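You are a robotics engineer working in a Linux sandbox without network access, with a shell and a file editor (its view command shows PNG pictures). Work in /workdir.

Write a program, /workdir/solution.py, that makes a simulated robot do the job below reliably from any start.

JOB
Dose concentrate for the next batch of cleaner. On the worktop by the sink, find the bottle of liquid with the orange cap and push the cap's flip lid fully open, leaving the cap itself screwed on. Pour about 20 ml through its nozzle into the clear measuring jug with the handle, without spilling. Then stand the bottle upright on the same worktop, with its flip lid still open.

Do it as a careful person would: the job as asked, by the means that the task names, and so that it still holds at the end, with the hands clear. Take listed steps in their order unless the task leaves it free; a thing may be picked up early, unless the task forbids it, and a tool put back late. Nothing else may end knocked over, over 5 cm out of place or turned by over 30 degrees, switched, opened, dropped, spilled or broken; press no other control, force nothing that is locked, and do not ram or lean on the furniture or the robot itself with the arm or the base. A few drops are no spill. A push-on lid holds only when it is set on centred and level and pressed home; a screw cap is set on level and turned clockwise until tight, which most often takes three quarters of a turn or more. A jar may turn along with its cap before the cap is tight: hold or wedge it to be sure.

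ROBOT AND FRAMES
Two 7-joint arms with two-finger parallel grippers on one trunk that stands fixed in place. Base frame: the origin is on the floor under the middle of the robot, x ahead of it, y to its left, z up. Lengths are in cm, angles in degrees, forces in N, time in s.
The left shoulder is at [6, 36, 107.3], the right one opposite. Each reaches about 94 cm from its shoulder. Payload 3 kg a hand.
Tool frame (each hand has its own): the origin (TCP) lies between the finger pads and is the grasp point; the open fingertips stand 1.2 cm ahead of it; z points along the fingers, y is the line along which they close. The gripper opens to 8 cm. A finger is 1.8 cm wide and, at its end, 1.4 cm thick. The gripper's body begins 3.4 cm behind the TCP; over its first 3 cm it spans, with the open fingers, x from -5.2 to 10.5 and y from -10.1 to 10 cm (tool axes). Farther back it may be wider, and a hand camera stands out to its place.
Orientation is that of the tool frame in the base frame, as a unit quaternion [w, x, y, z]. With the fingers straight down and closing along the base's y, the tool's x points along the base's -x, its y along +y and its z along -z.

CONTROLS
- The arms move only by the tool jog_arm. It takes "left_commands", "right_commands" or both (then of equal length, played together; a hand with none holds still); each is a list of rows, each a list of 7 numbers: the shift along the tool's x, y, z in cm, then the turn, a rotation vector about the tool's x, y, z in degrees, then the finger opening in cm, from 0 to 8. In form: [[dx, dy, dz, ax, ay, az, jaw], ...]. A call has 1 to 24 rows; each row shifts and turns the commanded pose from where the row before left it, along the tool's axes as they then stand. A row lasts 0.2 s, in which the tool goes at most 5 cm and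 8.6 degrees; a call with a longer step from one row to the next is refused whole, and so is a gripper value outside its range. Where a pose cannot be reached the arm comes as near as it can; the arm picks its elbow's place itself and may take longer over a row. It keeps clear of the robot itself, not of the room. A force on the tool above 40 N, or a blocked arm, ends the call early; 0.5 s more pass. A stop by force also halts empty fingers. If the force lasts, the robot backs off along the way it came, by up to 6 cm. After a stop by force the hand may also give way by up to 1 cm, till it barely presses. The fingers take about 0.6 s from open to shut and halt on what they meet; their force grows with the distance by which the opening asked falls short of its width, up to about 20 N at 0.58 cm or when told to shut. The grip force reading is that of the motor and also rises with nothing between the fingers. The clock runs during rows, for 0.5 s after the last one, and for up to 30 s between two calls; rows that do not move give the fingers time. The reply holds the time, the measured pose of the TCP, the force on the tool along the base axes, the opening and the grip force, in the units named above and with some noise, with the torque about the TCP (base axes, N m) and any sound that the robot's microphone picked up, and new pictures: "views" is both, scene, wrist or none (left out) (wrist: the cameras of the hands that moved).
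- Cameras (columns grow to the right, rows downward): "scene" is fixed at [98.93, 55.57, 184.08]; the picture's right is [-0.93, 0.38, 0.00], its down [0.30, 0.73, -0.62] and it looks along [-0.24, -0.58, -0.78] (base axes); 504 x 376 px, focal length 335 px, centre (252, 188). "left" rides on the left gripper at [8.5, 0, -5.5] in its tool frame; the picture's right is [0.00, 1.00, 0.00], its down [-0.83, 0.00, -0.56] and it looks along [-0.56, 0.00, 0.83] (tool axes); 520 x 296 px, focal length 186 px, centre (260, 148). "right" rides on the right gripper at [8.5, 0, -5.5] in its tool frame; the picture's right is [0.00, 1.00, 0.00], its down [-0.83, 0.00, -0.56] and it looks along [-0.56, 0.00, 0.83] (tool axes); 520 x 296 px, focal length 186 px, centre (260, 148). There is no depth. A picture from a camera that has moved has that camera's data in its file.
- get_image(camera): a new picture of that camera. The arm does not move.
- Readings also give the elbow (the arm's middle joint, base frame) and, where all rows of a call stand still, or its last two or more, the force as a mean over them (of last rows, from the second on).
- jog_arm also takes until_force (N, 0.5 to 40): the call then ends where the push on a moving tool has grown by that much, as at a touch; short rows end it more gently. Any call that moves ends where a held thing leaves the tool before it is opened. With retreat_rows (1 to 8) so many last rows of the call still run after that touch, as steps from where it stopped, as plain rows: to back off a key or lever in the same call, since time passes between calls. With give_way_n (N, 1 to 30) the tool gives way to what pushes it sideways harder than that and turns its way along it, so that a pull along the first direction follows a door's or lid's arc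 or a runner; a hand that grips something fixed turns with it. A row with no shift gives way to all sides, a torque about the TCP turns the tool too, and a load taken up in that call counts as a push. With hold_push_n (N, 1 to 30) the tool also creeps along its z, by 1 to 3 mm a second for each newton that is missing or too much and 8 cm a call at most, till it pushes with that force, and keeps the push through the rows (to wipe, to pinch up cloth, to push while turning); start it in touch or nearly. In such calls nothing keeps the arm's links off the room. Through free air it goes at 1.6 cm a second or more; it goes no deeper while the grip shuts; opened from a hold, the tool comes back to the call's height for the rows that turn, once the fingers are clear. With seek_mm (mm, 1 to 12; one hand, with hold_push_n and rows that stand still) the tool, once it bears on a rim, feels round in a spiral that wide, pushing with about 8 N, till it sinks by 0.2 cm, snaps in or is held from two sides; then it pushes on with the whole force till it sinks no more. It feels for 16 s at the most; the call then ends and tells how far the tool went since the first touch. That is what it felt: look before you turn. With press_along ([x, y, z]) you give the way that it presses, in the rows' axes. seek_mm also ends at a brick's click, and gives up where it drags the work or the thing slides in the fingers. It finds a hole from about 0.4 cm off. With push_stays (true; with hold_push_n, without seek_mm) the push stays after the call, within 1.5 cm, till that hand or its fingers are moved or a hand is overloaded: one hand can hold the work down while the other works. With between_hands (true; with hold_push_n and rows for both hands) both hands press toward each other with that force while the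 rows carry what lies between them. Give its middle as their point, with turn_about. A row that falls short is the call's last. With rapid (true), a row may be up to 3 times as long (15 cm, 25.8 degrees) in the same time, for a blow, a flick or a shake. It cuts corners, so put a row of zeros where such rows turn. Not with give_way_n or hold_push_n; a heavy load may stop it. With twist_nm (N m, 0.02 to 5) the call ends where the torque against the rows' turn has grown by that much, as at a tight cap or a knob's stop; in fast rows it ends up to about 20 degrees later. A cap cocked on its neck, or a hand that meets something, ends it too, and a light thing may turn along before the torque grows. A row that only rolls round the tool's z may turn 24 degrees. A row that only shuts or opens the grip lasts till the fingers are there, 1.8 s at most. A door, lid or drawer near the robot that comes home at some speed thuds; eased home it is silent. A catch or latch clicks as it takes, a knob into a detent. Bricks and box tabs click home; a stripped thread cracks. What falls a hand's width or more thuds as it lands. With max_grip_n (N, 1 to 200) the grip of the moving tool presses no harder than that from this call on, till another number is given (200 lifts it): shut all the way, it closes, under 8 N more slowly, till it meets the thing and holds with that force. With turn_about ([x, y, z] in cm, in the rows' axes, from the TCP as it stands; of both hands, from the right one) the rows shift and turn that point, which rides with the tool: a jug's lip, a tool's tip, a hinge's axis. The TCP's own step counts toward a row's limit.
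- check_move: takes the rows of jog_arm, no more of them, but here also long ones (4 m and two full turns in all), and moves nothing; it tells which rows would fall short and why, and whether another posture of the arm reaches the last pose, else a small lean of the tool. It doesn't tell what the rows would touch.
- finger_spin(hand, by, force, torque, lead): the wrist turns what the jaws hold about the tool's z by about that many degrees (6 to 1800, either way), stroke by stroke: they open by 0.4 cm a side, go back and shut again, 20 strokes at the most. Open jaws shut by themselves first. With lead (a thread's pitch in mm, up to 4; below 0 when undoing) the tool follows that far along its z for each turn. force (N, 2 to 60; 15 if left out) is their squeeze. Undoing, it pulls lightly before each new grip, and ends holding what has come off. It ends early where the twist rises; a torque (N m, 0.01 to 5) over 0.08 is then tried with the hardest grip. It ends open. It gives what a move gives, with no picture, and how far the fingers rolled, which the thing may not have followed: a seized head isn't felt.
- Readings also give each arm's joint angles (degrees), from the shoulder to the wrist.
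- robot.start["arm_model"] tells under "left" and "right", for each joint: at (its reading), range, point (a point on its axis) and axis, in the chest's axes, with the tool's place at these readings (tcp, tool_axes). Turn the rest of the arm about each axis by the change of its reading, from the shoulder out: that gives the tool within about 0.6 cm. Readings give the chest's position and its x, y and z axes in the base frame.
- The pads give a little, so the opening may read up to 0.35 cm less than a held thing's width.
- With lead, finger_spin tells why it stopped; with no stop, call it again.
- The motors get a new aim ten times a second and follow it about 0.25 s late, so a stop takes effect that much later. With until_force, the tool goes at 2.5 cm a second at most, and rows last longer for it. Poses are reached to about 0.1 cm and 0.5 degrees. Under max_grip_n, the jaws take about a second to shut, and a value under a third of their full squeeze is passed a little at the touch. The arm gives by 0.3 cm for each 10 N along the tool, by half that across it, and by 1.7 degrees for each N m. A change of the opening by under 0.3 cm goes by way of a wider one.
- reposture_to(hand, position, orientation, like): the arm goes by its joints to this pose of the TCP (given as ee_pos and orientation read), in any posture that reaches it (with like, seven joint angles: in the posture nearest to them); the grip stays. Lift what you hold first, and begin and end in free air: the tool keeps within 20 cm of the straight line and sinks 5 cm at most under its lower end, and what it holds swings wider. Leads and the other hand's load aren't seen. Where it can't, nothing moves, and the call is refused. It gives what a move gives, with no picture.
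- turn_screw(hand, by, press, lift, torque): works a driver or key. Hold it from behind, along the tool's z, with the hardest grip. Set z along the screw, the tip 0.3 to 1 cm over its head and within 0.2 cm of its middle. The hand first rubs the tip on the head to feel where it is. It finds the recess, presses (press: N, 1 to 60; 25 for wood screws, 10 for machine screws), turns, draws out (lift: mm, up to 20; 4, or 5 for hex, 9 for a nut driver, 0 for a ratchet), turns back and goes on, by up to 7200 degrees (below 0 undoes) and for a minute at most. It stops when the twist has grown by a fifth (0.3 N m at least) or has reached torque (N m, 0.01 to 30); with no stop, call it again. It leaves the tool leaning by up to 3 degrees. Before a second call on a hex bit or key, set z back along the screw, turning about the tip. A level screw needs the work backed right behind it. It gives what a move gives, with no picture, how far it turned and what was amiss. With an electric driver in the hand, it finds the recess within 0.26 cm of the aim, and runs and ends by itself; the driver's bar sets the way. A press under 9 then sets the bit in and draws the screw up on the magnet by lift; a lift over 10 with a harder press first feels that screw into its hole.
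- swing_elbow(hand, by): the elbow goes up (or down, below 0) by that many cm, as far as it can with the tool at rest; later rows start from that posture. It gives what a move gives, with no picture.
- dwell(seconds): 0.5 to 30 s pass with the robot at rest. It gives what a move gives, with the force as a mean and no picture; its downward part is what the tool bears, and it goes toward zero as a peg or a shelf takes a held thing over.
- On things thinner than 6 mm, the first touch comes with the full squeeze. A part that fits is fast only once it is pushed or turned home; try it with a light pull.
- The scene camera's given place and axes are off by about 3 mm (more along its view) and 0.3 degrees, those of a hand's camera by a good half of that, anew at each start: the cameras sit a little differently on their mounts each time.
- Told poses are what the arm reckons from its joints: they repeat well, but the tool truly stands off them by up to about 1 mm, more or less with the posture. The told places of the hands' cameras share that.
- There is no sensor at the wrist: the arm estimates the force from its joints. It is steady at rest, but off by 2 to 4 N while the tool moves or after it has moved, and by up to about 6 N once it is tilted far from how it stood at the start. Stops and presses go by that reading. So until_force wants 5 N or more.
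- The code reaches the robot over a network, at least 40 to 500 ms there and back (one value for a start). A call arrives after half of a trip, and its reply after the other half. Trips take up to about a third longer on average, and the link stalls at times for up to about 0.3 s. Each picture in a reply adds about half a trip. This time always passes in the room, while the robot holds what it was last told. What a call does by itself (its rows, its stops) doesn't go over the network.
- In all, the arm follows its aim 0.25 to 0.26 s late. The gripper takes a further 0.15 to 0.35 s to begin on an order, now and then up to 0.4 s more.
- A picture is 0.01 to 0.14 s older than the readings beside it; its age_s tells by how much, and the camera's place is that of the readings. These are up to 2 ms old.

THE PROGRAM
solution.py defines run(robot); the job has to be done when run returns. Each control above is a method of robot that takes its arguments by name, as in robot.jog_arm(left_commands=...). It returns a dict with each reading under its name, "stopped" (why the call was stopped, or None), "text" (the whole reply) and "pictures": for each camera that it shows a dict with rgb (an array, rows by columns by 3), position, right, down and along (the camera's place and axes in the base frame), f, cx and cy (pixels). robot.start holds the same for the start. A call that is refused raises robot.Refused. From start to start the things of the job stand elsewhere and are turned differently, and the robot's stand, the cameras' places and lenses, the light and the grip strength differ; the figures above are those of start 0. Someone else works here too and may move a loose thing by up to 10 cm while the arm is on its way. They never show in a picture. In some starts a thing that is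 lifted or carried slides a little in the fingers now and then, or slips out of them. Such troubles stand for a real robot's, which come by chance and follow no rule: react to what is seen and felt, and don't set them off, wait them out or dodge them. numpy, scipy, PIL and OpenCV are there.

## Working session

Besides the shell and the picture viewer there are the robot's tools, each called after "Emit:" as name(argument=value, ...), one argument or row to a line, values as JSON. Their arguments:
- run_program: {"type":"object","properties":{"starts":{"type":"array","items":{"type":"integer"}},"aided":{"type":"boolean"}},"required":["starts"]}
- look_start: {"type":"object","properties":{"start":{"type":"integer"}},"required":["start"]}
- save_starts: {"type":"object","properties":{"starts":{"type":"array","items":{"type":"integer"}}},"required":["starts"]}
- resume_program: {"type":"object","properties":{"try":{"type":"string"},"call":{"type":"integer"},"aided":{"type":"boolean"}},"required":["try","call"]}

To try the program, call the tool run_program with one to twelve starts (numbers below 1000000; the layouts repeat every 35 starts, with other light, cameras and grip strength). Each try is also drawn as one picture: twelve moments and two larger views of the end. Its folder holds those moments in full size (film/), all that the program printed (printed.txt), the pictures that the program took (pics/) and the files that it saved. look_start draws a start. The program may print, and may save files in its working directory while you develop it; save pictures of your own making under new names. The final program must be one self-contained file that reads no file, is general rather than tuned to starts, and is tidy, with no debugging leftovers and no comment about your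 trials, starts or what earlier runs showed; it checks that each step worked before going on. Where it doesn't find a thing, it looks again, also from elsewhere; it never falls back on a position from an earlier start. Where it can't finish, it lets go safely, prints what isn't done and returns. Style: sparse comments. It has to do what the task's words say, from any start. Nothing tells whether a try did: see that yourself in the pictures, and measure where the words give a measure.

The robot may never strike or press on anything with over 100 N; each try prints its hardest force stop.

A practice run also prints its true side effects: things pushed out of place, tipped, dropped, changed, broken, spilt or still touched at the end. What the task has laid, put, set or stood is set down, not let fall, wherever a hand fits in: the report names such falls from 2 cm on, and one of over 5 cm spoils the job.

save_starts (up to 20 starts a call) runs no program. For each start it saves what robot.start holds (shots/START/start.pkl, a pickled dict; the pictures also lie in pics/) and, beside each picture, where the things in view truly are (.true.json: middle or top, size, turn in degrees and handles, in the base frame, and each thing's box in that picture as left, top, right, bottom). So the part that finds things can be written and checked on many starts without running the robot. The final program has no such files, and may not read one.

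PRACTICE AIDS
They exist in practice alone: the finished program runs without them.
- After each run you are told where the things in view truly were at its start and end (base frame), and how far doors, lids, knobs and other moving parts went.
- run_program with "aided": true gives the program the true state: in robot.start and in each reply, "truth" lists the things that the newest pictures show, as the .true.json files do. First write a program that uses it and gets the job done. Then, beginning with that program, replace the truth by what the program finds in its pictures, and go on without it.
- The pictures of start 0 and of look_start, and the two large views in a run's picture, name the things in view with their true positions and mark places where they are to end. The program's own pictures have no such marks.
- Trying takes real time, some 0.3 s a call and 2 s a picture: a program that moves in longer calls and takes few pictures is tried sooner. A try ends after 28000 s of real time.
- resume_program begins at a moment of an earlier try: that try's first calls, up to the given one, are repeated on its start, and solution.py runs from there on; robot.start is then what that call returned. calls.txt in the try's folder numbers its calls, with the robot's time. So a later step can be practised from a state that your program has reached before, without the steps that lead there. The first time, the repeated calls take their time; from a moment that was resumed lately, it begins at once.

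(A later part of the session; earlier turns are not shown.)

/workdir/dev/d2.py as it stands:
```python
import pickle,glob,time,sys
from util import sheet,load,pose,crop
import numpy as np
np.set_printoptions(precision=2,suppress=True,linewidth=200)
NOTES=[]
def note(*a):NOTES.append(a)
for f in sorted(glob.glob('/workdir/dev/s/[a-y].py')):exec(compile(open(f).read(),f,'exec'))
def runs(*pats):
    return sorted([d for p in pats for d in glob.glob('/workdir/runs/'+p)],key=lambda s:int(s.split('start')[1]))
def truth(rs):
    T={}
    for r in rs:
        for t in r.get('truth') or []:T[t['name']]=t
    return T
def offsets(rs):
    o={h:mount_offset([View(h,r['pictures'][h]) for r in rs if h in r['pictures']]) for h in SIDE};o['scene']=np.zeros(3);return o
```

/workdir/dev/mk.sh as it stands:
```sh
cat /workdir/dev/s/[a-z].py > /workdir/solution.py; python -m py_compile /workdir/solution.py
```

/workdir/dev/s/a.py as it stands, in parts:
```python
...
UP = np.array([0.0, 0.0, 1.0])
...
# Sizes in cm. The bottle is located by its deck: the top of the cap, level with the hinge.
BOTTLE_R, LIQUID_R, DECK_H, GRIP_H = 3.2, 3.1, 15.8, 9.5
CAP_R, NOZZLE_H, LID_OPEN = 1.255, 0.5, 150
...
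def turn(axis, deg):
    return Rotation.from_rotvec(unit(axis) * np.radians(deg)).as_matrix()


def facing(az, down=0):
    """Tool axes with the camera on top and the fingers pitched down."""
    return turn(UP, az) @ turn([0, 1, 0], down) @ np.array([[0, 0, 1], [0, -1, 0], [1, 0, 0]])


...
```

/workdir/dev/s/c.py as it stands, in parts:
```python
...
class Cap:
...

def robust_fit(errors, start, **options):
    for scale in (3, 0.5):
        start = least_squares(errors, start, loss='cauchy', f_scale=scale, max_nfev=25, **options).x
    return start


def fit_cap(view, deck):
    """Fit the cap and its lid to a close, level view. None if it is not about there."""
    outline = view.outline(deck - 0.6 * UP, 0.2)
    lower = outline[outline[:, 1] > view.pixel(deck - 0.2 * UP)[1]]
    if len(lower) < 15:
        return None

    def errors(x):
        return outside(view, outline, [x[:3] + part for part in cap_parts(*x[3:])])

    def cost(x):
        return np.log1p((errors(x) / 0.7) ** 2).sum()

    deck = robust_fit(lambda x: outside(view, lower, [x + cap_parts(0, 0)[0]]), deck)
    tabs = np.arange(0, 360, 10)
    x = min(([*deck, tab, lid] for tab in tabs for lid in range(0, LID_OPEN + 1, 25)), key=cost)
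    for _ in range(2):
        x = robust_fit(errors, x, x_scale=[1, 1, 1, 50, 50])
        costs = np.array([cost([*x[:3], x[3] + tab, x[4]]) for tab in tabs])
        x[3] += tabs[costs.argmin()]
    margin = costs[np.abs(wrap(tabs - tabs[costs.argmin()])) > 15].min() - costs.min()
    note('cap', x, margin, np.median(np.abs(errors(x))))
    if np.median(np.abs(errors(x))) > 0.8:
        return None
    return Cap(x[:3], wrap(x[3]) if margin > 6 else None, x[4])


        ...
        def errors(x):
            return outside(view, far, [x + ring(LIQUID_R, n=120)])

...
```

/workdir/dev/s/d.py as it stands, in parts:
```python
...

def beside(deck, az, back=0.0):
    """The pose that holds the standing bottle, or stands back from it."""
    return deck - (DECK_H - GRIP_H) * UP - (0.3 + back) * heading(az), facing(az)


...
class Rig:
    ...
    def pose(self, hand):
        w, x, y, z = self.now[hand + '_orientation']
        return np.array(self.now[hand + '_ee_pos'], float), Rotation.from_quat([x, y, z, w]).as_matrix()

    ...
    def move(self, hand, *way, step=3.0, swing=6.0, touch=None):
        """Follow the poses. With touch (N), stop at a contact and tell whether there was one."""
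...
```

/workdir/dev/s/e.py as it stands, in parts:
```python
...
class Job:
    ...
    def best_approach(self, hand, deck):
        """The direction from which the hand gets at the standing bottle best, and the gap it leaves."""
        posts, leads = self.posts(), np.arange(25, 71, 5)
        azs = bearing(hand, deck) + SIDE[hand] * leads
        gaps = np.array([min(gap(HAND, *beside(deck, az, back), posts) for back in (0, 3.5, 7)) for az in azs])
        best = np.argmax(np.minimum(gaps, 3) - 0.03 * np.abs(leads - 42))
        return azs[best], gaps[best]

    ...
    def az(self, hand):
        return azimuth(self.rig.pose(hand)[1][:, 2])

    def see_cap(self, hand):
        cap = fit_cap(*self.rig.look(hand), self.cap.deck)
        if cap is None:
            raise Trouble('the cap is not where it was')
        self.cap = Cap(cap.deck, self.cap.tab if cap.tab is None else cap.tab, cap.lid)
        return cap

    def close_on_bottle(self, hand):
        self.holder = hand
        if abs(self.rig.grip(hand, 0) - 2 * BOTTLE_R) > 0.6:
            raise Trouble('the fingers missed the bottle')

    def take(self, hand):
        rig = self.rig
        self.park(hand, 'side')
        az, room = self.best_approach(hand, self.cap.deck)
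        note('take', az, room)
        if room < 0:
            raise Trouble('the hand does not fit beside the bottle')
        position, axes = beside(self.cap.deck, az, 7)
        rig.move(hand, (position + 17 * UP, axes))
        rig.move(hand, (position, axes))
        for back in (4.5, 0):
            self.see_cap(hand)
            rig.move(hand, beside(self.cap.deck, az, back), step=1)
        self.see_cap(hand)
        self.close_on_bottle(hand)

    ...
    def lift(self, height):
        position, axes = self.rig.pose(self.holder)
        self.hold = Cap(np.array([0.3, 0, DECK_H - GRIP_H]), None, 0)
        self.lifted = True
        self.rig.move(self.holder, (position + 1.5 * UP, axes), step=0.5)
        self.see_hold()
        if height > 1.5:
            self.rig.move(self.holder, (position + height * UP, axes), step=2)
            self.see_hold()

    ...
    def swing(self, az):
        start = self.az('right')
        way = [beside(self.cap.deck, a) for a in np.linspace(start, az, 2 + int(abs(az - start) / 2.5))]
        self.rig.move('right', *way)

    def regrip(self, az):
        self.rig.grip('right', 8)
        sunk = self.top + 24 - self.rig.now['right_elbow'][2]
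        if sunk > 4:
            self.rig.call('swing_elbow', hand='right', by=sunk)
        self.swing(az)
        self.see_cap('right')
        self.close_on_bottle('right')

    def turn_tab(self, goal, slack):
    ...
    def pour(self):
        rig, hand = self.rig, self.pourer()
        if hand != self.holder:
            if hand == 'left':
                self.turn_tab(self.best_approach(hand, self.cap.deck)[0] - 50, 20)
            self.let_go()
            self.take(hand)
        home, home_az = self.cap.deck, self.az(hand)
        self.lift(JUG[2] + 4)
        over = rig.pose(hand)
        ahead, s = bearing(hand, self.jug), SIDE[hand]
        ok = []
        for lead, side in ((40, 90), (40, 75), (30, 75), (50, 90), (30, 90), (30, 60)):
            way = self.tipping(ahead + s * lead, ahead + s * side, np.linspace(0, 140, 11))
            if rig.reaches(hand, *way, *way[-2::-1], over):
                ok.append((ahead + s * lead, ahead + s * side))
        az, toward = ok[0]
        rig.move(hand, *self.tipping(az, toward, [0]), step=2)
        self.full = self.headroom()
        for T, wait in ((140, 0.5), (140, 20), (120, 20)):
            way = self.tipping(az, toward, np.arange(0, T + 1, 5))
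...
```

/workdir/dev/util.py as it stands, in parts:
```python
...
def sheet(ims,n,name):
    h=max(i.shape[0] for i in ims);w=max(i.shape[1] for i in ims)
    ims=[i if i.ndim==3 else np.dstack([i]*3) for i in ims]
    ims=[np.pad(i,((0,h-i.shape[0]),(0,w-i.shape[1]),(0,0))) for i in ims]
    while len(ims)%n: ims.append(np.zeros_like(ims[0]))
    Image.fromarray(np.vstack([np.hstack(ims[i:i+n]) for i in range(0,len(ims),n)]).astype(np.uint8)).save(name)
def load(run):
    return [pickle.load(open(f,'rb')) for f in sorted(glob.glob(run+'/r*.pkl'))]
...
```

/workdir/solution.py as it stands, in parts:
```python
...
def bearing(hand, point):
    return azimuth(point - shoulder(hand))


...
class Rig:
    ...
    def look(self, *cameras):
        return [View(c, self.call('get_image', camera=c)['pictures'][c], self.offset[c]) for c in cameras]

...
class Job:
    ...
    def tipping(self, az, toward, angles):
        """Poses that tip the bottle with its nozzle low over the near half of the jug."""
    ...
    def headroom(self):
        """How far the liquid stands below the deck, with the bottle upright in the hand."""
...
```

```bash
cd /workdir; cut -c1-220 runs/012_start5/log.txt | awk 'NR<22 || NR>62'
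```

```text
  > 1 5.0 repo r [ 57. -30. 132.] q [   8  -31   -1  132   -4   32 -176] el 139 F [0.6, -0.1, -2.8] w 7.99
   T lid -0.0
   T measuring jug [78.4, -0.3, 98.2] yaw 10.0 tilt 0
   T orange cap [75.6, -16.1, 106.3] tab 73.0 tilt 0
  > 3 11.5 repo l [ 56.9  30.  132. ] q [   8  -31   -1  131   -4   32 -176] el 139 F [-0.3, -1.9, -0.6] w 7.99
  > 5 13.5 jog_ r [ 57.  -30.  132.1] q [   8  -31   -1  131   -4   32 -176] el 139 F [0.9, -1.9, -3.5] w 7.99
  > 6 15.9 jog_ r [ 74.  -12.8 125. ] q [  14    8    5   99   -6   32 -172] el 138 F [0.5, 0.0, -3.1] w 7.99
   T steel pot [88.3, -15.0, 96.5] yaw 0.0 tilt 0
  > 8 18.6 jog_ r [ 56.  -10.2 127.8] q [  19  -22    8  130   -4   25 -172] el 140 F [0.1, -2.1, -4.0] w 7.99
  > 10 21.6 jog_ r [ 57.1 -30.  132. ] q [   8  -30   -1  131   -4   33 -176] el 139 F [1.6, 0.0, -3.2] w 7.99
  > 12 23.5 jog_ l [ 57.1  30.  132. ] q [   8  -31   -1  131   -4   33 -176] el 139 F [-1.7, 0.4, 1.0] w 7.99
  > 13 26.7 jog_ l [ 73.9  13.1 125.2] q [  13    7    6  100   -6   31 -172] el 138 F [-0.4, -1.4, 0.6] w 7.99
  > 15 30.3 jog_ l [ 56.1   9.9 128. ] q [  18  -21    9  129   -3   25 -172] el 140 F [-0.9, -0.8, 1.3] w 7.99
  > 17 33.2 jog_ l [ 57.   29.9 132. ] q [   8  -31   -1  131   -3   33 -176] el 139 F [-0.2, -3.8, -0.9] w 7.99
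bottle [ 75.7  -16.1  106.73] 1.05
vessel [77.06 -0.62 90.93] 0.56 0.22
vessel [ 88.36 -15.02  90.93] 1.07 0.41
handle 9.0 0.21
  > 20 40.7 jog_ r [ 57. -30. 132.] q [   8  -31   -1  131   -4   33 -176] el 139 F [-0.4, -1.3, -2.9] w 7.99
  > 21 47.5 repo r [ 56. -22. 124.] q [-106   49  128  140   83   13   58] el 132 F [-1.7, -1.0, -2.7] w 7.99
take 55.93 3.89
  > 48 102.6 jog_ r [ 63.3  -6.  100.7] q [-50  61  74 116  57  39  46] el 120 F [-4.5, -3.1, 16.6] w 6.35
   T orange cap [63.4, -5.1, 106.3] tab 146.0 tilt 0
cap [ 63.37  -5.08 106.77 509.43  -0.05] 3.84 0.18
  > 50 105.7 jog_ r [ 63.3  -6.  100.7] q [-50  61  74 117  58  39  46] el 120 F [-2.0, -1.6, -0.3] w 7.94
  > 51 107.7 jog_ r [63.5 -5.5 99.9] q [-45  60  69 111  50  48  53] el 120 F [-1.4, -1.3, -0.8] w 7.94
cap [ 63.38  -5.08 106.77 144.63  -0.37] 13.99 0.16
  > 53 110.9 jog_ r [63.5 -5.5 99.9] q [-46  61  70 111  50  48  52] el 120 F [-1.5, -0.7, -1.5] w 6.24
  > 54 112.1 jog_ l [ 57.  30. 132.] q [   8  -31   -1  131   -4   33 -176] el 139 F [-1.2, 0.1, -1.6] w 7.99
  > 55 113.9 jog_ l [ 57.  30. 132.] q [   8  -31   -1  131   -4   32 -176] el 139 F [-1.7, -0.9, 0.0] w 0.0
cap [ 63.41  -5.07 106.77 144.56  -0.44] 18.41 0.2
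  > 57 118.3 jog_ l [ 56.7  -0.3 114.4] q [  26   -3    9  122    0   31 -180] el 139 F [-2.5, -0.6, 3.2] w 0.0
  > 58 121.3 jog_ l [ 60.5  -3.  106.6] q [  26   10    9  118   -3   22 -178] el 137 F [-0.2, -1.2, 2.2] w 0.0
  > 59 124.9 jog_ l [ 61.4  -3.6 106.6] q [  26   12    9  115   -4   23 -177] el 137 F [-3.5, 2.0, 0.1] w 0.0
   T orange cap [63.5, -5.2, 106.3] tab 145.0 tilt 0
touch 1.11 [-3.5, 2.0, 0.1]
  > 60 128.1 jog_ l [ 61.4  -3.6 108.1] q [  26   11    9  114   -4   25 -177] el 137 F [-0.7, -0.2, -0.4] w 0.0
   T lid 19.8
   T orange cap [63.5, -5.1, 106.3] tab 145.0 tilt 0
  > 61 131.5 jog_ l [ 64.5  -6.  108.9] q [  27   17   10  104   -5   29 -177] el 135 F [-0.7, -1.6, 1.2] w 0.0
   T lid 135.4
  > 62 134.1 jog_ l [ 65.2  -6.3 108.7] q [  27   18    9  103   -5   29 -176] el 135 F [-3.4, 0.5, 2.7] w 0.0
   T lid 150.0
end [-3.4, 0.5, 2.7] [26.8, 18.3, 9.4, 102.7, -5.2, 29.4, -176.5]
  > 63 136.9 jog_ l [ 56.6  -0.2 114.2] q [  25   -3   11  122    0   31 -180] el 139 F [-0.2, -0.8, 1.1] w 0.0
   T orange cap [63.4, -5.1, 106.3] tab 145.0 tilt 0
cap [ 63.44  -5.12 106.78 144.87 149.97] 1138.13 0.29
  > 65 139.7 jog_ l [ 56.6  -0.3 114.3] q [  25   -3   11  122    0   31 -180] el 139 F [-0.5, -1.4, 1.6] w 7.99
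  > 66 142.6 jog_ l [ 56.9  30.  132. ] q [   9  -31   -2  132   -4   32 -176] el 139 F [-1.0, -1.1, 0.5] w 7.99
  > 67 144.3 jog_ r [ 63.5  -5.5 101.4] q [-46  59  70 111  51  48  54] el 121 F [-1.5, 1.2, -5.7] w 6.24
   T orange cap [63.4, -5.1, 107.7] tab 145.0 tilt 0
cap [  0.27   0.05   6.9   48.29 150.26] 1136.79 0.33
  > 69 148.3 jog_ r [ 63.4  -5.4 118.2] q [-54  47  84 109  55  52  68] el 128 F [-0.6, -1.1, -3.0] w 6.18
   T orange cap [63.4, -5.0, 124.6] tab 143.0 tilt 0
   T orange cap [63.4, -5.0, 124.6] tab 143.0 tilt 0
cap [  0.23   0.04   6.86  45.73 150.29] 964.67 0.4
check every row is in reach
check every row is in reach
check every row is in reach
check every row is in reach
check every row is in reach
check every row is in reach
  > 77 156.1 jog_ r [ 78.3  -3.6 119.2] q [-34  53  78  90  65  20  61] el 125 F [-2.8, -1.1, -3.6] w 6.16
   T orange cap [78.5, -3.2, 124.9] tab 111.0 tilt 1
   T orange cap [78.5, -3.2, 124.9] tab 111.0 tilt 1
cap [  0.28   0.03   6.23  43.52 150.41] 1077.33 0.22
cap [ 77.79  -6.24 128.01 354.66   0.  ] 0.0 9.29
surface [ 78.61  -2.91 118.17] 0.19
```

```bash
cd /workdir; cut -c1-220 runs/012_start5/log.txt | awk 'NR>28 && NR<=63'
```

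```text
  > 29 60.8 jog_ r [ 75.5 -16.3 100.4] q [-51  64  75 106  89  21  21] el 119 F [-2.2, 0.8, -3.8] w 6.21
spot [ 62.7   -7.1  106.73] (np.float64(41.219095334085), np.float64(3.5995773270288525)) right
carry 1.5 2.72
  > 30 63.5 jog_ r [ 75.5 -16.3 101.9] q [-52  63  76 106  89  21  23] el 120 F [-2.7, 0.4, -3.7] w 6.21
   T orange cap [75.7, -16.0, 107.7] tab 73.0 tilt 0
   T orange cap [75.7, -16.0, 107.8] tab 73.0 tilt 0
cap [  0.19   0.     6.29 518.43   0.49] 0.18 0.16
  > 32 68.0 jog_ r [ 62.6  -7.3 102. ] q [-55  60  81 124  86  25  24] el 122 F [-0.8, -0.6, -1.2] w 6.21
   T orange cap [62.6, -7.1, 106.4] tab 87.0 tilt 1
  > 33 69.2 jog_ r [ 62.7  -7.2 101.9] q [-55  60  81 123  86  25  24] el 122 F [0.2, -2.1, 4.5] w 6.18
   T orange cap [62.7, -7.0, 106.3] tab 87.0 tilt 1
   T orange cap [62.8, -7.0, 106.3] tab 87.0 tilt 1
cap [  0.27   0.08   4.81 209.16   3.12] 3.86 0.22
  > 35 72.0 jog_ r [ 62.7  -7.3 101.9] q [-55  60  81 123  86  25  24] el 122 F [1.4, -1.8, 6.2] w 6.18
   T orange cap [62.7, -7.0, 106.3] tab 87.0 tilt 1
  > 36 74.0 jog_ r [ 62.7  -7.3 101.9] q [-55  60  81 123  86  25  24] el 122 F [-0.6, -1.7, -0.7] w 7.99
   T orange cap [62.9, -7.1, 106.3] tab 87.0 tilt 0
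  > 37 76.7 jog_ r [ 62.4  -7.5 100.1] q [-55  60  80 124 124  24 -12] el 122 F [-1.2, -0.1, -0.9] w 7.99
cap [ 62.86  -7.06 106.8  207.88  -0.78] 3.52 0.16
  > 39 79.8 jog_ r [ 62.4  -7.5 100.1] q [-55  61  80 124 124  24 -12] el 122 F [-1.7, -0.4, 0.1] w 6.35
   T orange cap [62.8, -7.0, 106.3] tab 87.0 tilt 0
  > 40 84.4 jog_ r [ 62.8  -7.3 100.6] q [-47  57  68 112  52  53  52] el 122 F [-1.7, -1.1, -3.9] w 6.35
   T orange cap [62.7, -6.7, 106.7] tab 127.0 tilt 0
cap [ 62.75  -6.67 107.18 249.23  -0.6 ] 4.01 0.15
  > 42 87.0 jog_ r [ 62.9  -7.3 100.5] q [-47  57  68 112  52  53  52] el 122 F [-1.5, -0.8, -1.0] w 7.99
   T orange cap [63.1, -6.1, 106.4] tab 120.0 tilt 4
  > 43 91.6 jog_ r [ 62.6  -7.  100.9] q [-55  66  82 122 126  20 -18] el 119 F [0.0, -0.8, -3.4] w 7.99
   T orange cap [63.5, -6.5, 106.3] tab 115.0 tilt 0
cap [ 63.53  -6.45 106.8  478.57   0.22] 8.69 0.23
  > 45 94.9 jog_ r [ 62.6  -7.  100.9] q [-55  66  82 122 126  20 -17] el 119 F [-0.5, -0.9, -3.6] w 6.37
   T orange cap [63.0, -6.1, 106.3] tab 115.0 tilt 1
  > 46 99.5 jog_ r [ 63.5  -6.6 100.8] q [-47  60  69 111  50  51  53] el 121 F [-2.9, -0.9, 11.9] w 6.35
   T orange cap [63.4, -5.7, 106.3] tab 155.0 tilt 0
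cap [ 63.39  -5.69 106.77 156.51   0.01] 15.95 0.13
  > 48 102.6 jog_ r [ 63.3  -6.  100.7] q [-50  61  74 116  57  39  46] el 120 F [-4.5, -3.1, 16.6] w 6.35
```

```bash
cd /workdir/dev; cat > ed.py <<'E'
def sub(f,*pairs):
    s=open('/workdir/dev/s/'+f).read()
    for a,b in zip(pairs[::2],pairs[1::2]):
        assert s.count(a)==1,(s.count(a),a)
        s=s.replace(a,b)
    open('/workdir/dev/s/'+f,'w').write(s)
E
python - <<'E'
from ed import sub
sub('c.py','''def robust_fit(errors, start, **options):
    for scale in (3, 0.5):
        start = least_squares(errors, start, loss='cauchy', f_scale=scale, max_nfev=25, **options).x
    return start
''','''def robust_fit(errors, x, steps=0.3):
    for scale in (3, 0.5):
        x = x + steps * least_squares(lambda d: errors(x + steps * d), np.zeros(len(x)),
                                      loss='cauchy', f_scale=scale, max_nfev=25).x
    return x
''','x_scale=[1, 1, 1, 50, 50]','np.array([0.1, 0.1, 0.1, 5, 5])')
sub('a.py','BOTTLE_R, LIQUID_R, DECK_H, GRIP_H = 3.2, 3.1, 15.8, 9.5','''BOTTLE_R, LIQUID_R, DECK_H = 3.2, 3.1, 15.8
HIGH_GRIP, LOW_GRIP = 6.3, 7.9  # below the deck: for seeing the lid, for carrying''')
sub('d.py','def beside(deck, az, back=0.0):','def beside(deck, az, below=HIGH_GRIP, back=0.0):','deck - (DECK_H - GRIP_H) * UP - (0.3 + back)','deck - below * UP - (0.15 + back)')
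sub('e.py','beside(deck, az, back), posts','beside(deck, az, back=back), posts',
'beside(self.cap.deck, az, 7)','beside(self.cap.deck, az, back=7)',
'''        for back in (4.5, 0):
            self.see_cap(hand)
            rig.move(hand, beside(self.cap.deck, az, back), step=1)
''','''        for below, back in ((HIGH_GRIP, 4.5), (LOW_GRIP, 0)):
            self.see_cap(hand)
            rig.move(hand, beside(self.cap.deck, az, below, back), step=1)
''',
'Cap(np.array([0.3, 0, DECK_H - GRIP_H]), None, 0)','Cap(facing(0) @ axes.T @ (self.cap.deck - position), None, 0)',
'''        start = self.az('right')
        way = [beside(self.cap.deck, a) for a in np.linspace(start, az, 2 + int(abs(az - start) / 2.5))]
        self.rig.move('right', *way)
''','''        (position, axes), deck, angle = self.rig.pose('right'), self.cap.deck, az - self.az('right')
        turns = [turn(UP, a) for a in np.linspace(0, angle, 2 + int(abs(angle) / 2.5))[1:]]
        self.rig.move('right', *((deck + t @ (position - deck), t @ axes) for t in turns))
''','def regrip(self, az):','def regrip(self, az, below=HIGH_GRIP):',
'''        self.see_cap('right')
        self.close_on_bottle('right')
''','''        self.rig.move('right', beside(self.see_cap('right').deck, az, below), step=0.5)
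        self.close_on_bottle('right')
''','''            self.take(hand)
        home,''','''            self.take(hand)
        else:
            self.regrip(self.az(hand), LOW_GRIP)
        home,''',
"for lead, side in ((40, 90), (40, 75), (30, 75), (50, 90), (30, 90), (30, 60)):","for lead, side in ((40, 90), (40, 75), (30, 75), (30, 60)):")
E
sh mk.sh
```

```text
(no output)
```

Emit:
run_program(
  starts=[5,9],
  aided=true,
)

```text
start 5: the program crashed; ended at 125 s after 58 calls; force stops 0; side effects: concentrate bottle is still touched; picture: runs/013_start5/film.png
truly, at the start (base frame, cm): flip lid of the concentrate bottle middle [75.6, -16.1, 107.3], turned to -0.0 degrees (shut 0.0, open 150.0); concentrate bottle middle [75.6, -16.1, 98.8], turned 163.0 degrees; measuring jug middle [78.4, -0.3, 98.2], turned 10.0 degrees; right sink unit worktop top [85.8, -14.2, 91.0], turned -90.0 degrees; orange cap middle [75.6, -16.1, 106.3], turned 163.0 degrees; black spray head middle [86.6, -68.0, 117.3], turned -90.0 degrees
truly, at the end (base frame, cm): flip lid of the concentrate bottle middle [64.3, -9.2, 107.0], turned to 150.0 degrees (shut 0.0, open 150.0); concentrate bottle middle [62.8, -7.0, 98.8], turned -143.0 degrees; measuring jug middle [78.4, -0.3, 98.2], turned 10.0 degrees; right sink unit worktop top [85.8, -14.2, 91.0], turned -90.0 degrees; orange cap middle [62.8, -7.1, 106.3], turned -143.0 degrees; steel pot middle [88.3, -15.0, 96.5], turned 0.0 degrees; batch pad middle [72.0, -31.0, 91.4], turned -90.0 degrees; stirring paddle middle [88.3, -17.0, 100.1], turned 0.0 degrees; ink pad middle [93.0, -35.0, 91.8], turned -90.0 degrees; empty stock bottle middle [104.3, -13.0, 98.8], turned -70.0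 degrees; flip lid of the empty stock bottle middle [104.3, -13.0, 107.3], turned to -0.0 degrees (shut 0.0, open 150.0)
truly, parts that move: flip lid of the concentrate bottle turns from 0 (shut) to 150 (open) degrees: -0 at the start, -0 to 150 on the way, 150 at the end; flip lid of the empty stock bottle turns from 0 (shut) to 150 (open) degrees: -0 at the start, -0 to -0 on the way, -0 at the end
Traceback (most recent call last):
  File "solution.py", line 793, in run
    job.open_lid()
    ~~~~~~~~~~~~^^
  File "solution.py", line 723, in open_lid
    if self.see_cap('right').lid > LID_OPEN - 5:
       ~~~~~~~~~~~~^^^^^^^^^
  File "solution.py", line 574, in see_cap
    raise Trouble('the cap is not where it was')
<run_path>.Trouble: the cap is not where it was

start 9: the program ran to its end; ended at 325 s after 150 calls; force stops 0; side effects: none; picture: runs/013_start9/film.png
truly, at the start (base frame, cm): flip lid of the concentrate bottle middle [83.3, -11.9, 107.3], turned to -0.0 degrees (shut 0.0, open 150.0); concentrate bottle middle [83.3, -11.9, 98.8], turned -78.0 degrees; measuring jug middle [88.4, 18.3, 98.2], turned -180.0 degrees; right sink unit worktop top [90.8, -9.2, 91.0], turned -90.0 degrees
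truly, at the end (base frame, cm): flip lid of the concentrate bottle middle [68.8, 2.1, 107.0], turned to 150.0 degrees (shut 0.0, open 150.0); concentrate bottle middle [67.2, 0.0, 98.8], turned -39.0 degrees; measuring jug middle [88.4, 18.3, 98.2], turned -180.0 degrees; right sink unit worktop top [90.8, -9.2, 91.0], turned -90.0 degrees; orange cap middle [67.2, 0.0, 106.3], turned -39.0 degrees; batch pad middle [77.0, -26.0, 91.4], turned -90.0 degrees
truly, parts that move: flip lid of the concentrate bottle turns from 0 (shut) to 150 (open) degrees: -0 at the start, -0 to 150 on the way, 150 at the end; flip lid of the empty stock bottle turns from 0 (shut) to 150 (open) degrees: -0 at the start, -0 to -0 on the way, -0 at the end; top right sink unit drawer slides from 0 (shut) to 475 (open) mm: 0 at the start, 0 to 0 on the way, 0 at the end; second right sink unit drawer slides from 0 (shut) to 475 (open) mm: 0 at the start, 0 to 0 on the way, 0 at the end; tap spout turns from 0 (shut) to 60 (open) degrees: 0 at the start, 0 to 0 on the way, 0 at the end; tap lever turns from 0 (shut) to 40 (open) degrees: 0 at the start, 0 to 0 on the way, 0 at the end
```

```bash
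cd /workdir; for s in 5 9; do echo == $s; cut -c1-220 runs/013_start$s/log.txt | sed -n '/^end/,$p'; done
```

```text
== 5
end [-4.6, 0.2, 3.5] [25.4, 19.6, 13.0, 100.7, -11.9, 31.1, -167.8]
  > 57 124.1 jog_ l [ 55.8  -2.5 114.3] q [  23   -2   15  121   -4   31 -172] el 139 F [0.3, -0.8, 0.2] w 0.0
   T orange cap [62.8, -7.0, 106.3] tab 127.0 tilt 0
   T orange cap [62.8, -7.1, 106.3] tab 127.0 tilt 0
cap [ 63.58  -9.77 109.11 103.48 124.55] 48.01 4.74
== 9
end [-2.7, 0.6, 3.5] [24.1, 19.1, 6.9, 101.3, -4.7, 29.7, -176.7]
  > 69 132.9 jog_ l [ 60.2   4.2 114.3] q [  22   -2    9  121    0   31 -181] el 139 F [0.5, -1.4, 0.1] w 0.0
   T orange cap [67.4, -0.1, 106.3] tab 151.0 tilt 0
cap [ 67.39  -0.14 106.79 151.15 149.89] 1296.84 0.35
  > 71 135.7 jog_ l [ 60.2   4.2 114.3] q [  22   -2    9  121    0   31 -181] el 139 F [1.6, -3.0, -1.0] w 7.98
  > 72 138.1 jog_ l [ 56.9  30.1 132. ] q [   8  -31   -1  132   -4   33 -175] el 139 F [0.3, -1.6, -0.1] w 7.98
  > 73 139.4 jog_ r [ 67.4  -0.2 100.4] q [-33  64  66  97  48  51  57] el 118 F [6.3, 6.2, -2.8] w 7.98
  > 74 143.4 jog_ r [ 67.4  -0.2 100.4] q [-40  76  83 105 118  11 -16] el 114 F [6.5, 6.0, -2.1] w 7.98
cap [ 67.39  -0.11 106.76 151.82 150.87] 1107.24 0.29
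  > 76 145.0 jog_ r [ 67.4  -0.2 100.5] q [-40  76  83 106 118  10 -15] el 114 F [7.2, 5.9, -2.5] w 7.98
  > 77 146.9 jog_ r [ 67.2  -0.2 100.5] q [-40  76  83 106 118  11 -15] el 114 F [7.5, 6.1, -1.6] w 6.34
   T orange cap [67.4, 0.0, 106.3] tab 151.0 tilt 0
  > 78 150.9 jog_ r [ 67.5  -0.3 100.6] q [-32  64  65  96  47  54  58] el 118 F [7.4, 4.2, 0.5] w 6.34
   T orange cap [67.4, -0.1, 106.3] tab -169.0 tilt 0
cap [ 67.41  -0.12 106.78 190.97 149.99] 1071.65 0.3
  > 80 153.0 jog_ r [ 67.5  -0.2 100.4] q [-32  64  65  96  47  54  58] el 118 F [7.5, 4.5, -2.3] w 8.0
   T orange cap [67.5, -0.1, 106.3] tab -169.0 tilt 0
  > 81 157.0 jog_ r [ 67.4  -0.3 100.5] q [-41  78  85 105 119   8 -19] el 113 F [7.0, 5.1, -1.5] w 8.0
cap [ 67.4   -0.13 106.78 191.74 150.97] 745.39 0.32
  > 83 158.7 jog_ r [ 67.2  -0.2 100.5] q [-41  78  85 105 119   8 -19] el 113 F [7.0, 5.2, -0.9] w 8.0
  > 84 160.5 jog_ r [ 67.3  -0.2 100.5] q [-41  79  85 105 118   9 -18] el 113 F [8.5, 4.6, 1.7] w 6.22
   T orange cap [67.4, 0.0, 106.3] tab -169.0 tilt 0
  > 85 164.6 jog_ r [ 67.2  -0.2 100.5] q [-33  64  65  96  47  53  58] el 118 F [7.4, 5.8, 1.6] w 6.22
   T orange cap [67.2, 0.0, 106.3] tab -129.0 tilt 0
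cap [ 67.17  -0.02 106.79 231.88 150.39] 730.14 0.3
  > 87 167.1 jog_ r [ 67.2  -0.2 100.5] q [-33  64  65  96  47  53  58] el 118 F [5.6, 4.5, -2.2] w 8.0
  > 88 169.1 jog_ r [ 68.1  -5.1 100.4] q [-37  63  64  96  46  58  59] el 119 F [6.4, 5.5, -0.8] w 8.0
cap [ 67.24  -0.12 106.79 232.05 149.86] 379.27 0.22
  > 90 171.7 jog_ r [ 68.2  -5.1 117.5] q [-42  50  73  95  50  61  72] el 126 F [7.9, 4.7, -0.4] w 8.0
  > 91 174.2 jog_ r [ 56. -22. 124.] q [-107   48  129  140   84   14   58] el 132 F [8.0, 6.8, -1.6] w 8.0
  > 92 175.1 jog_ l [ 57.1  30.  132. ] q [   9  -31   -2  131   -4   33 -176] el 139 F [-1.3, -3.6, -0.7] w 7.98
  > 93 181.6 repo l [ 55.9  22.  124. ] q [-106   49  129  140   83   13   59] el 132 F [1.0, -2.0, 0.2] w 7.98
take -70.53 6.93
  > 94 183.7 jog_ l [ 64.9   6.7 117.5] q [-60  43  92 118  87  27  44] el 131 F [-0.7, 1.4, -1.9] w 7.98
  > 95 185.7 jog_ l [ 64.9   6.5 100.6] q [-49  56  75 119  91  30  21] el 123 F [-1.8, 0.3, -0.4] w 7.98
cap [ 67.09   0.02 106.7  231.19 149.92] 152.62 0.18
  > 97 187.8 jog_ l [ 65.6   4.5 100.3] q [-45  57  74 116  91  28  22] el 123 F [-1.6, 4.2, -2.5] w 7.98
cap [ 67.11   0.   106.72 231.29 150.31] 309.03 0.19
  > 99 190.2 jog_ l [67.1  0.2 98.8] q [-37  62  72 109  93  26  18] el 120 F [-1.0, 1.0, 0.5] w 7.98
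cap [ 67.16  -0.08 106.67 231.08 150.17] 1123.06 0.25
  > 101 192.8 jog_ l [67.   0.2 98.8] q [-37  62  72 109  94  25  17] el 120 F [0.8, 1.0, 0.2] w 6.32
   T orange cap [67.1, 0.0, 106.3] tab -128.0 tilt 0
  > 102 194.4 jog_ l [ 67.    0.1 100.3] q [-38  60  73 109  94  25  18] el 121 F [0.6, 1.7, -6.8] w 6.32
   T orange cap [67.1, -0.1, 107.8] tab -128.0 tilt 0
   T orange cap [67.1, -0.1, 107.8] tab -128.0 tilt 0
cap [  0.25  -0.02   7.91 302.25 149.61] 1021.08 0.21
  > 104 197.8 jog_ l [ 67.1   0.1 117.4] q [-44  45  86 108  90  21  41] el 129 F [-1.3, 2.3, -5.8] w 6.32
   T orange cap [67.1, -0.1, 124.8] tab -128.0 tilt 0
cap [  0.25  -0.02   7.91 302.11 149.71] 1040.68 0.27
check every row is in reach
check every row is in reach
check every row is in reach
check left hand would fall short: row 11, 12 (row 11: the arm is stretched; short by 1.4 cm and 9.0 degrees; another posture of the arm reaches the last pose)
  > 110 204.2 jog_ l [ 90.5  21.4 118.2] q [-30  53  58  70  66  29  68] el 123 F [0.9, 2.3, -2.4] w 6.32
   T orange cap [90.7, 21.2, 125.7] tab -110.0 tilt 0
   T orange cap [90.7, 21.3, 125.7] tab -110.0 tilt 0
cap [  0.25  -0.02   7.91 302.11 149.48] 1048.94 0.25
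cap [ 90.62  21.23 126.09 250.04 149.03] 1038.33 0.26
surface [ 90.64  21.3  119.15] 0.1
headroom [-0.02 -0.07  6.94]
  > 113 211.3 jog_ l [ 92.2  29.1 108.8] q [-11  44  22  73  25  19  66] el 125 F [0.2, -1.3, -4.1] w 6.32
   T orange cap [90.9, 22.1, 111.2] tab -105.0 tilt 70
cap [  0.26  -0.01   7.91 302.44 149.19] 1040.57 0.23
  > 115 215.6 jog_ l [ 91.6  26.4 114. ] q [ 38  47 -47  76 -24  11  95] el 125 F [1.8, -0.4, -3.6] w 6.32
   T orange cap [90.8, 21.9, 108.2] tab -96.0 tilt 140
   T orange cap [90.9, 21.9, 108.1] tab -96.0 tilt 140
q [38.3, 47.1, -47.2, 76.2, -23.8, 11.1, 94.7]
  > 119 223.3 jog_ l [ 91.2  24.2 117.4] q [-26  48  49  68  51  30  71] el 124 F [1.4, 1.3, -5.9] w 6.32
   T orange cap [90.8, 21.5, 124.4] tab -109.0 tilt 20
  > 120 224.8 jog_ l [ 90.6  21.5 118.1] q [-30  54  60  70  65  28  67] el 123 F [0.2, 2.6, -5.0] w 6.32
   T orange cap [90.7, 21.3, 125.6] tab -110.0 tilt 0
   T orange cap [90.7, 21.2, 125.6] tab -110.0 tilt 0
cap [  0.25  -0.02   7.91 302.09 149.52] 1054.69 0.23
cap [ 90.58  21.16 126.01 250.23 149.16] 1033.32 0.24
surface [ 90.6   21.23 119.05] 0.09
headroom [-0.03 -0.07  6.95]
POURED 140 0.5 0.33
  > 123 232.0 jog_ l [ 92.2  29.  108.8] q [-12  44  23  73  24  20  66] el 125 F [0.0, -1.0, -1.4] w 6.32
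   T orange cap [91.0, 22.1, 111.3] tab -105.0 tilt 70
   T orange cap [90.9, 22.1, 111.3] tab -105.0 tilt 70
cap [  0.26  -0.     7.9  302.43 149.22] 1049.6 0.24
  > 125 236.3 jog_ l [ 91.6  26.4 113.9] q [ 39  47 -48  76 -24  11  96] el 125 F [-0.5, -0.4, -3.1] w 6.32
   T orange cap [90.9, 21.8, 108.0] tab -95.0 tilt 140
   T orange cap [90.9, 21.9, 108.1] tab -95.0 tilt 140
q [38.7, 47.4, -47.8, 76.3, -24.2, 11.1, 95.8]
  > 129 263.6 jog_ l [ 91.1  24.2 117.4] q [-26  49  49  68  50  30  72] el 124 F [-0.7, 2.5, -4.4] w 6.32
   T orange cap [90.7, 21.5, 124.3] tab -110.0 tilt 20
  > 130 265.1 jog_ l [ 90.5  21.4 118.1] q [-30  54  60  70  64  29  68] el 123 F [1.1, 0.3, -3.4] w 6.32
   T orange cap [90.6, 21.2, 125.6] tab -110.0 tilt 0
cap [  0.26  -0.01   7.91 302.06 149.6 ] 1052.71 0.24
cap [ 90.55  21.17 125.96 249.84 149.61] 1053.24 0.24
surface [ 90.54  21.22 118.99] 0.1
headroom [ 0.01 -0.05  6.97]
POURED 140 20 0.97
  > 133 272.2 jog_ l [ 92.2  29.1 108.8] q [-12  44  23  73  24  19  66] el 125 F [-0.1, -0.3, -3.7] w 6.32
   T orange cap [90.9, 22.1, 111.3] tab -105.0 tilt 70
   T orange cap [90.9, 22.1, 111.3] tab -105.0 tilt 70
cap [  0.26  -0.     7.9  302.38 149.26] 1056.53 0.23
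  > 135 275.8 jog_ l [ 92.1  28.3 111.7] q [ 24  42 -27  77 -10  11  86] el 126 F [2.6, -0.9, -2.3] w 6.32
   T orange cap [90.9, 22.1, 107.8] tab -98.0 tilt 121
   T orange cap [90.9, 22.1, 107.8] tab -98.0 tilt 120
q [24.0, 42.3, -26.7, 76.5, -10.4, 10.9, 85.6]
  > 139 303.1 jog_ l [ 90.6  21.5 118.2] q [-30  54  59  70  65  29  68] el 123 F [0.6, 3.4, -3.0] w 6.32
   T orange cap [90.7, 21.3, 125.6] tab -110.0 tilt 0
   T orange cap [90.7, 21.2, 125.7] tab -110.0 tilt 0
cap [  0.26  -0.01   7.91 302.1  149.59] 1050.67 0.24
cap [ 90.65  21.18 126.05 249.99 149.29] 1037.05 0.26
surface [ 90.66  21.24 119.06] 0.1
headroom [-0.01 -0.06  6.99]
POURED 120 20 1.37
  > 142 310.4 jog_ l [ 67.2   0.1 117.4] q [-44  47  87 108  89  20  41] el 128 F [1.1, 1.8, -4.5] w 6.32
   T orange cap [67.3, -0.2, 124.9] tab -128.0 tilt 0
  > 143 313.0 jog_ l [ 67.1  -0.  100. ] q [-38  62  74 109  94  24  18] el 120 F [-0.2, 2.1, -0.3] w 6.32
   T orange cap [67.2, -0.2, 107.4] tab -128.0 tilt 0
cap [  0.26  -0.02   7.91 302.2  149.75] 1031.82 0.26
   # stopped in row 9 (left hand): the force on the tool changed by as much as was asked; the commanded pose now lies on the row's line, as far along as the tool got
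  > 145 316.7 jog_ l [67.1  0.2 98.8] q [-38  63  73 109  92  25  18] el 120 F [0.7, 0.7, 0.7] w 6.32
   T orange cap [67.2, 0.0, 106.3] tab -129.0 tilt 0
  > 146 318.1 jog_ l [67.1  0.2 98.8] q [-38  63  73 109  92  25  18] el 120 F [0.7, 0.9, 1.0] w 8.0
  > 147 319.8 jog_ l [65.4  4.8 98.8] q [-46  60  74 116  91  28  19] el 121 F [-2.1, -0.2, -2.8] w 8.0
cap [ 67.06   0.02 106.69 231.63 149.78] 311.7 0.17
  > 149 322.5 jog_ l [ 65.4   5.1 115.7] q [-55  45  89 116  88  25  41] el 129 F [0.7, 0.6, -3.1] w 8.0
  > 150 324.5 jog_ l [ 56.1  22.  124. ] q [-104   51  128  140   82   11   58] el 131 F [-0.6, -1.5, -0.3] w 8.0
```

```bash
cd /workdir/dev; cat > v.py <<'E'
from d2 import *
d=sys.argv[1];ims=[]
for a in sys.argv[2:]:
    r=pickle.load(open(f'/workdir/runs/{d}/r{int(a):03d}.pkl','rb'))
    for p in r['pictures'].values():ims.append(cv2.resize(p['rgb'],None,fx=1.5,fy=1.5,interpolation=cv2.INTER_CUBIC))
sheet(ims,2,'/workdir/pics/v.png')
E
python v.py 013_start9 127 128 137 141; cat ../runs/013_start9/calls.txt | sed -n 125,130p | cut -c1-200; python - <<'E'
import pickle
r=pickle.load(open('/workdir/runs/013_start9/r127.pkl','rb'))
print(r['truth']);print(r['left_grip_force'],r.keys())
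E
```

```text
125 236.3 s jog_arm
126 257.0 s dwell
127 257.3 s get_image
128 257.7 s get_image
129 263.6 s jog_arm
130 265.1 s jog_arm
[{'name': 'flip lid of the concentrate bottle', 'centre': [90.7, 19.3, 109.1], 'handles': [[90.6, 18.0, 109.1]], 'moves': 'turns', 'axis': [-0.99, 0.09, 0.08], 'pivot': [90.8, 20.6, 108.5], 'now': 150.0, 'shut_open': [0.0, 150.0]}, {'name': 'concentrate bottle', 'centre': [91.8, 26.6, 113.8], 'size': [6.4, 6.4, 15.6], 'yaw': -5.0, 'tilt': 140, 'foot_top_z': [105.6, 122.1]}, {'name': 'measuring jug', 'centre': [88.4, 18.3, 98.2], 'size': [17.3, 12.0, 14.5], 'yaw': -180.0, 'tilt': 0, 'foot_top_z': [91.0, 105.5], 'handles': [[80.4, 18.2, 99.0]]}, {'name': 'right sink unit worktop', 'top': [90.8, -9.2, 91.0], 'size': [64.7, 59.6], 'yaw': -90.0}, {'name': 'orange cap', 'centre': [90.9, 21.9, 108.1], 'size': [2.6, 2.6, 2.0], 'yaw': -5.0, 'tilt': 140, 'foot_top_z': [106.4, 109.8]}, {'name': 'tap spout', 'centre': [107.0, 53.0, 118.2], 'handles': [[95.8, 53.0, 114.6]], 'moves': 'turns', 'axis': [0.0, 0.0, 1.0], 'pivot': [114.8, 53.0, 100.2], 'now': 0.0, 'shut_open': [0.0, 60.0]}, {'name': 'tap lever', 'centre': [114.8, 47.0, 98.2], 'handles': [[114.8, 46.5, 104.8]], 'moves': 'turns', 'axis': [0.0, -1.0, 0.0], 'pivot': [114.8, 48.4, 96.2], 'now': 0.0, 'shut_open': [0.0, 40.0]}, {'name': 'batch pad', 'centre': [77.0, -26.0, 91.4], 'size': [10.5, 14.8, 0.8], 'yaw': -90.0, 'tilt': 0, 'foot_top_z': [91.0, 91.8]}, {'name': 'stirring paddle', 'centre': [99.2, -12.0, 100.1], 'size': [1.6, 0.7, 19.8], 'yaw': 0.0, 'tilt': 29, 'foot_top_z': [91.3, 108.8]}, {'name': 'steel pot', 'centre': [99.2, -10.0, 96.5], 'size': [7.8, 7.6, 11.0], 'yaw': 0.0, 'tilt': 0, 'foot_top_z': [91.0, 102.0]}, {'name': 'flip lid of the empty stock bottle', 'centre': [115.2, -8.0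, 107.3], 'handles': [[113.9, -8.5, 107.0]], 'moves': 'turns', 'axis': [-0.34, 0.94, 0.0], 'pivot': [116.4, -7.6, 106.8], 'now': -0.0, 'shut_open': [0.0, 150.0]}, {'name': 'white cap', 'centre': [115.2, -8.0, 106.3], 'size': [2.6, 2.6, 2.0], 'yaw': -70.0, 'tilt': 0, 'foot_top_z': [105.3, 107.3]}, {'name': 'empty stock bottle', 'centre': [115.2, -8.0, 98.8], 'size': [6.4, 6.4, 15.6], 'yaw': -70.0, 'tilt': 0, 'foot_top_z': [91.0, 106.5]}]
43.2 dict_keys(['stopped', 'text', 'time_s', 'left_ee_pos', 'left_orientation', 'left_ft_force', 'left_wrist_torque', 'left_width', 'left_grip_force', 'left_joint angles', 'left_elbow', 'right_ee_pos', 'right_orientation', 'right_ft_force', 'right_wrist_torque', 'right_width', 'right_grip_force', 'right_joint angles', 'right_elbow', 'chest position', 'chest axes', 'truth', 'pictures', 'arm_model', 'taken', "right joints allow a turn about the tool's z of", "left joints allow a turn about the tool's z of", 'left_mean force', 'right_mean force', 'every row is in reach', 'left hand would fall short', 'offset'])
```

View /workdir/pics/v.png

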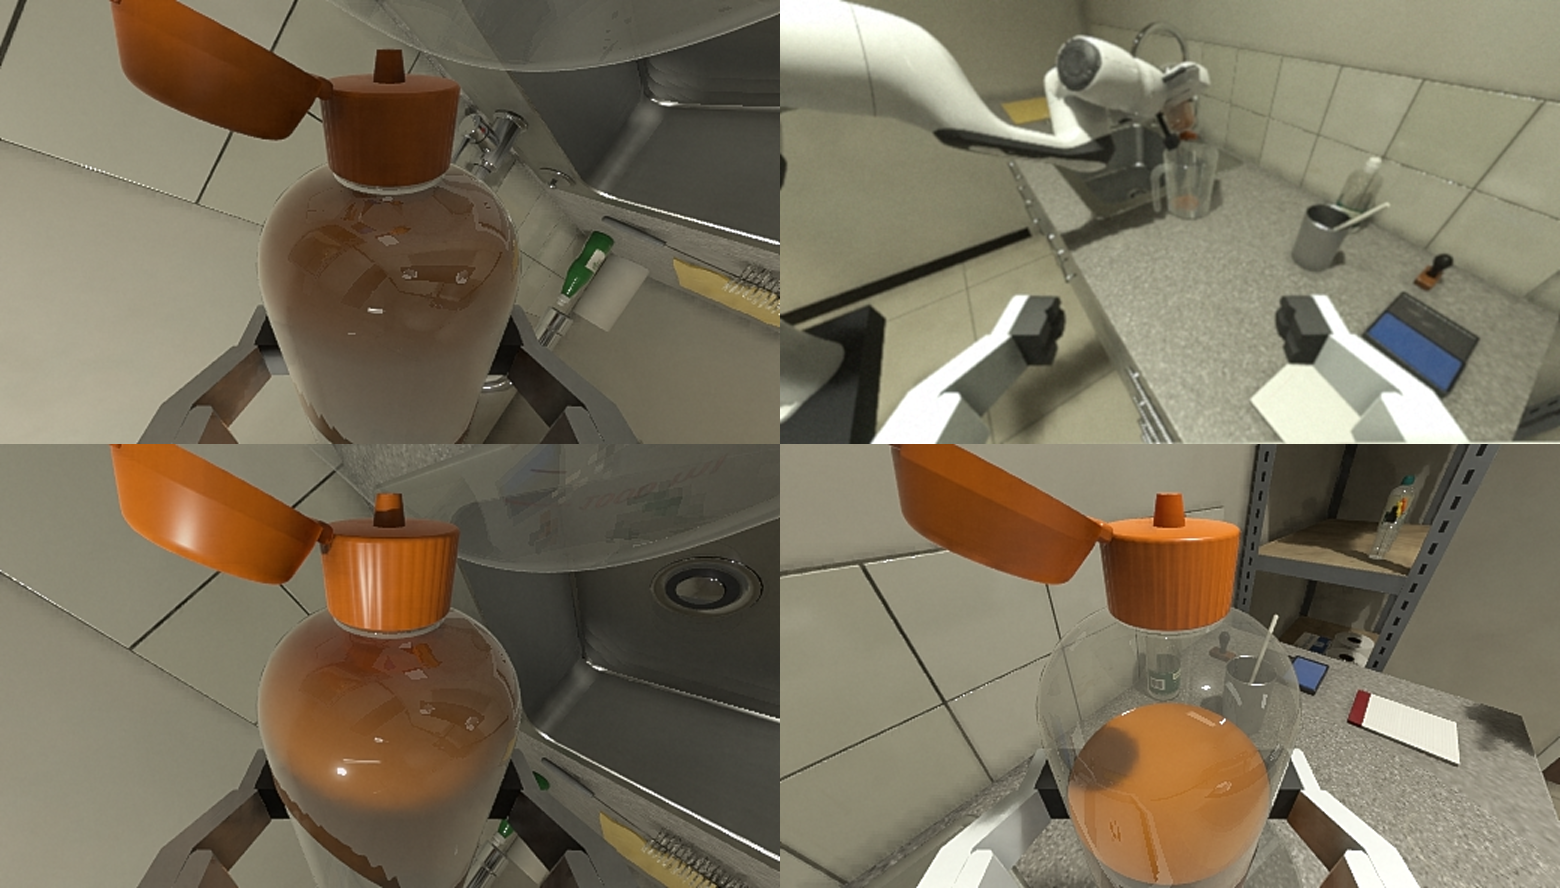

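```bash
cd /workdir/dev; cat > mkx.py <<'E'
import sys,pickle,glob,numpy as np
d,call,f=sys.argv[1:4]
rs=[x for x in sorted(glob.glob(f'/workdir/runs/{d}/r*.pkl')) if int(x[-7:-4])<=int(call)]
T={}
for x in rs:
    r=pickle.load(open(x,'rb'))
    for t in r['truth']:T[t['name']]=t
j=T['measuring jug'];a=np.radians(j['yaw'])
s=''.join(open(x).read() for x in sorted(glob.glob('/workdir/dev/s/[a-z].py')))
s+=f'''
def resume(robot, hand):
    job = Job(robot)
    job.rig.offset = {{k: np.array(v) for k, v in {({k:v.tolist() for k,v in r['offset'].items()})}.items()}}
    job.jug = np.array([{j['centre'][0]-1.52*np.cos(a)}, {j['centre'][1]-1.52*np.sin(a)}, 91]); job.handle = [{j['yaw']}]; job.top = 91
    job.cells, job.room = np.array([[60, -45, 91.]]), np.array([3])
    job.holder = hand; job.rig.jaw[hand] = 0; job.hold = Cap(np.array([.2, 0, 7.9]), None, 150)
    return job
'''+open(f).read()
open('/workdir/solution.py','w').write(s)
E
cat > x1.py <<'E'
def run(robot):
    hand = 'left'
    job = resume(robot, hand); rig = job.rig
    b = bearing(hand, job.jug)
    way = job.tipping(b - 40, b - 90, np.arange(0, 141, 5))
    def measure(name):
        rig.move(hand, *way[-2::-1])
        print(name, round((job.headroom() - 6.94) * np.pi * LIQUID_R ** 2, 2), job.hold.deck)
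    def squeeze(n):
        r = rig.call('jog_arm', left_commands=[[0] * 7] * 8, max_grip_n=n)
        print('  ', n, r['left_width'], r['left_grip_force'], r['time_s'])
    measure('start')
    rig.move(hand, *way[1:])
    for i in range(3): rig.call('dwell', seconds=30)
    measure('90 s')
    rig.move(hand, *way[1:])
    for i in range(3):
        squeeze(8); squeeze(200)
        if i == 0: rig.look(hand)
    measure('3 squeezes')
    rig.move(hand, *way[1:])
    for i in range(4):
        rig.move(hand, *way[-2:11:-1]); rig.move(hand, *way[13:])
    measure('5 tips')
    rig.look('right')
E
python mkx.py 013_start9 126 x1.py
```

```text
(no output)
```

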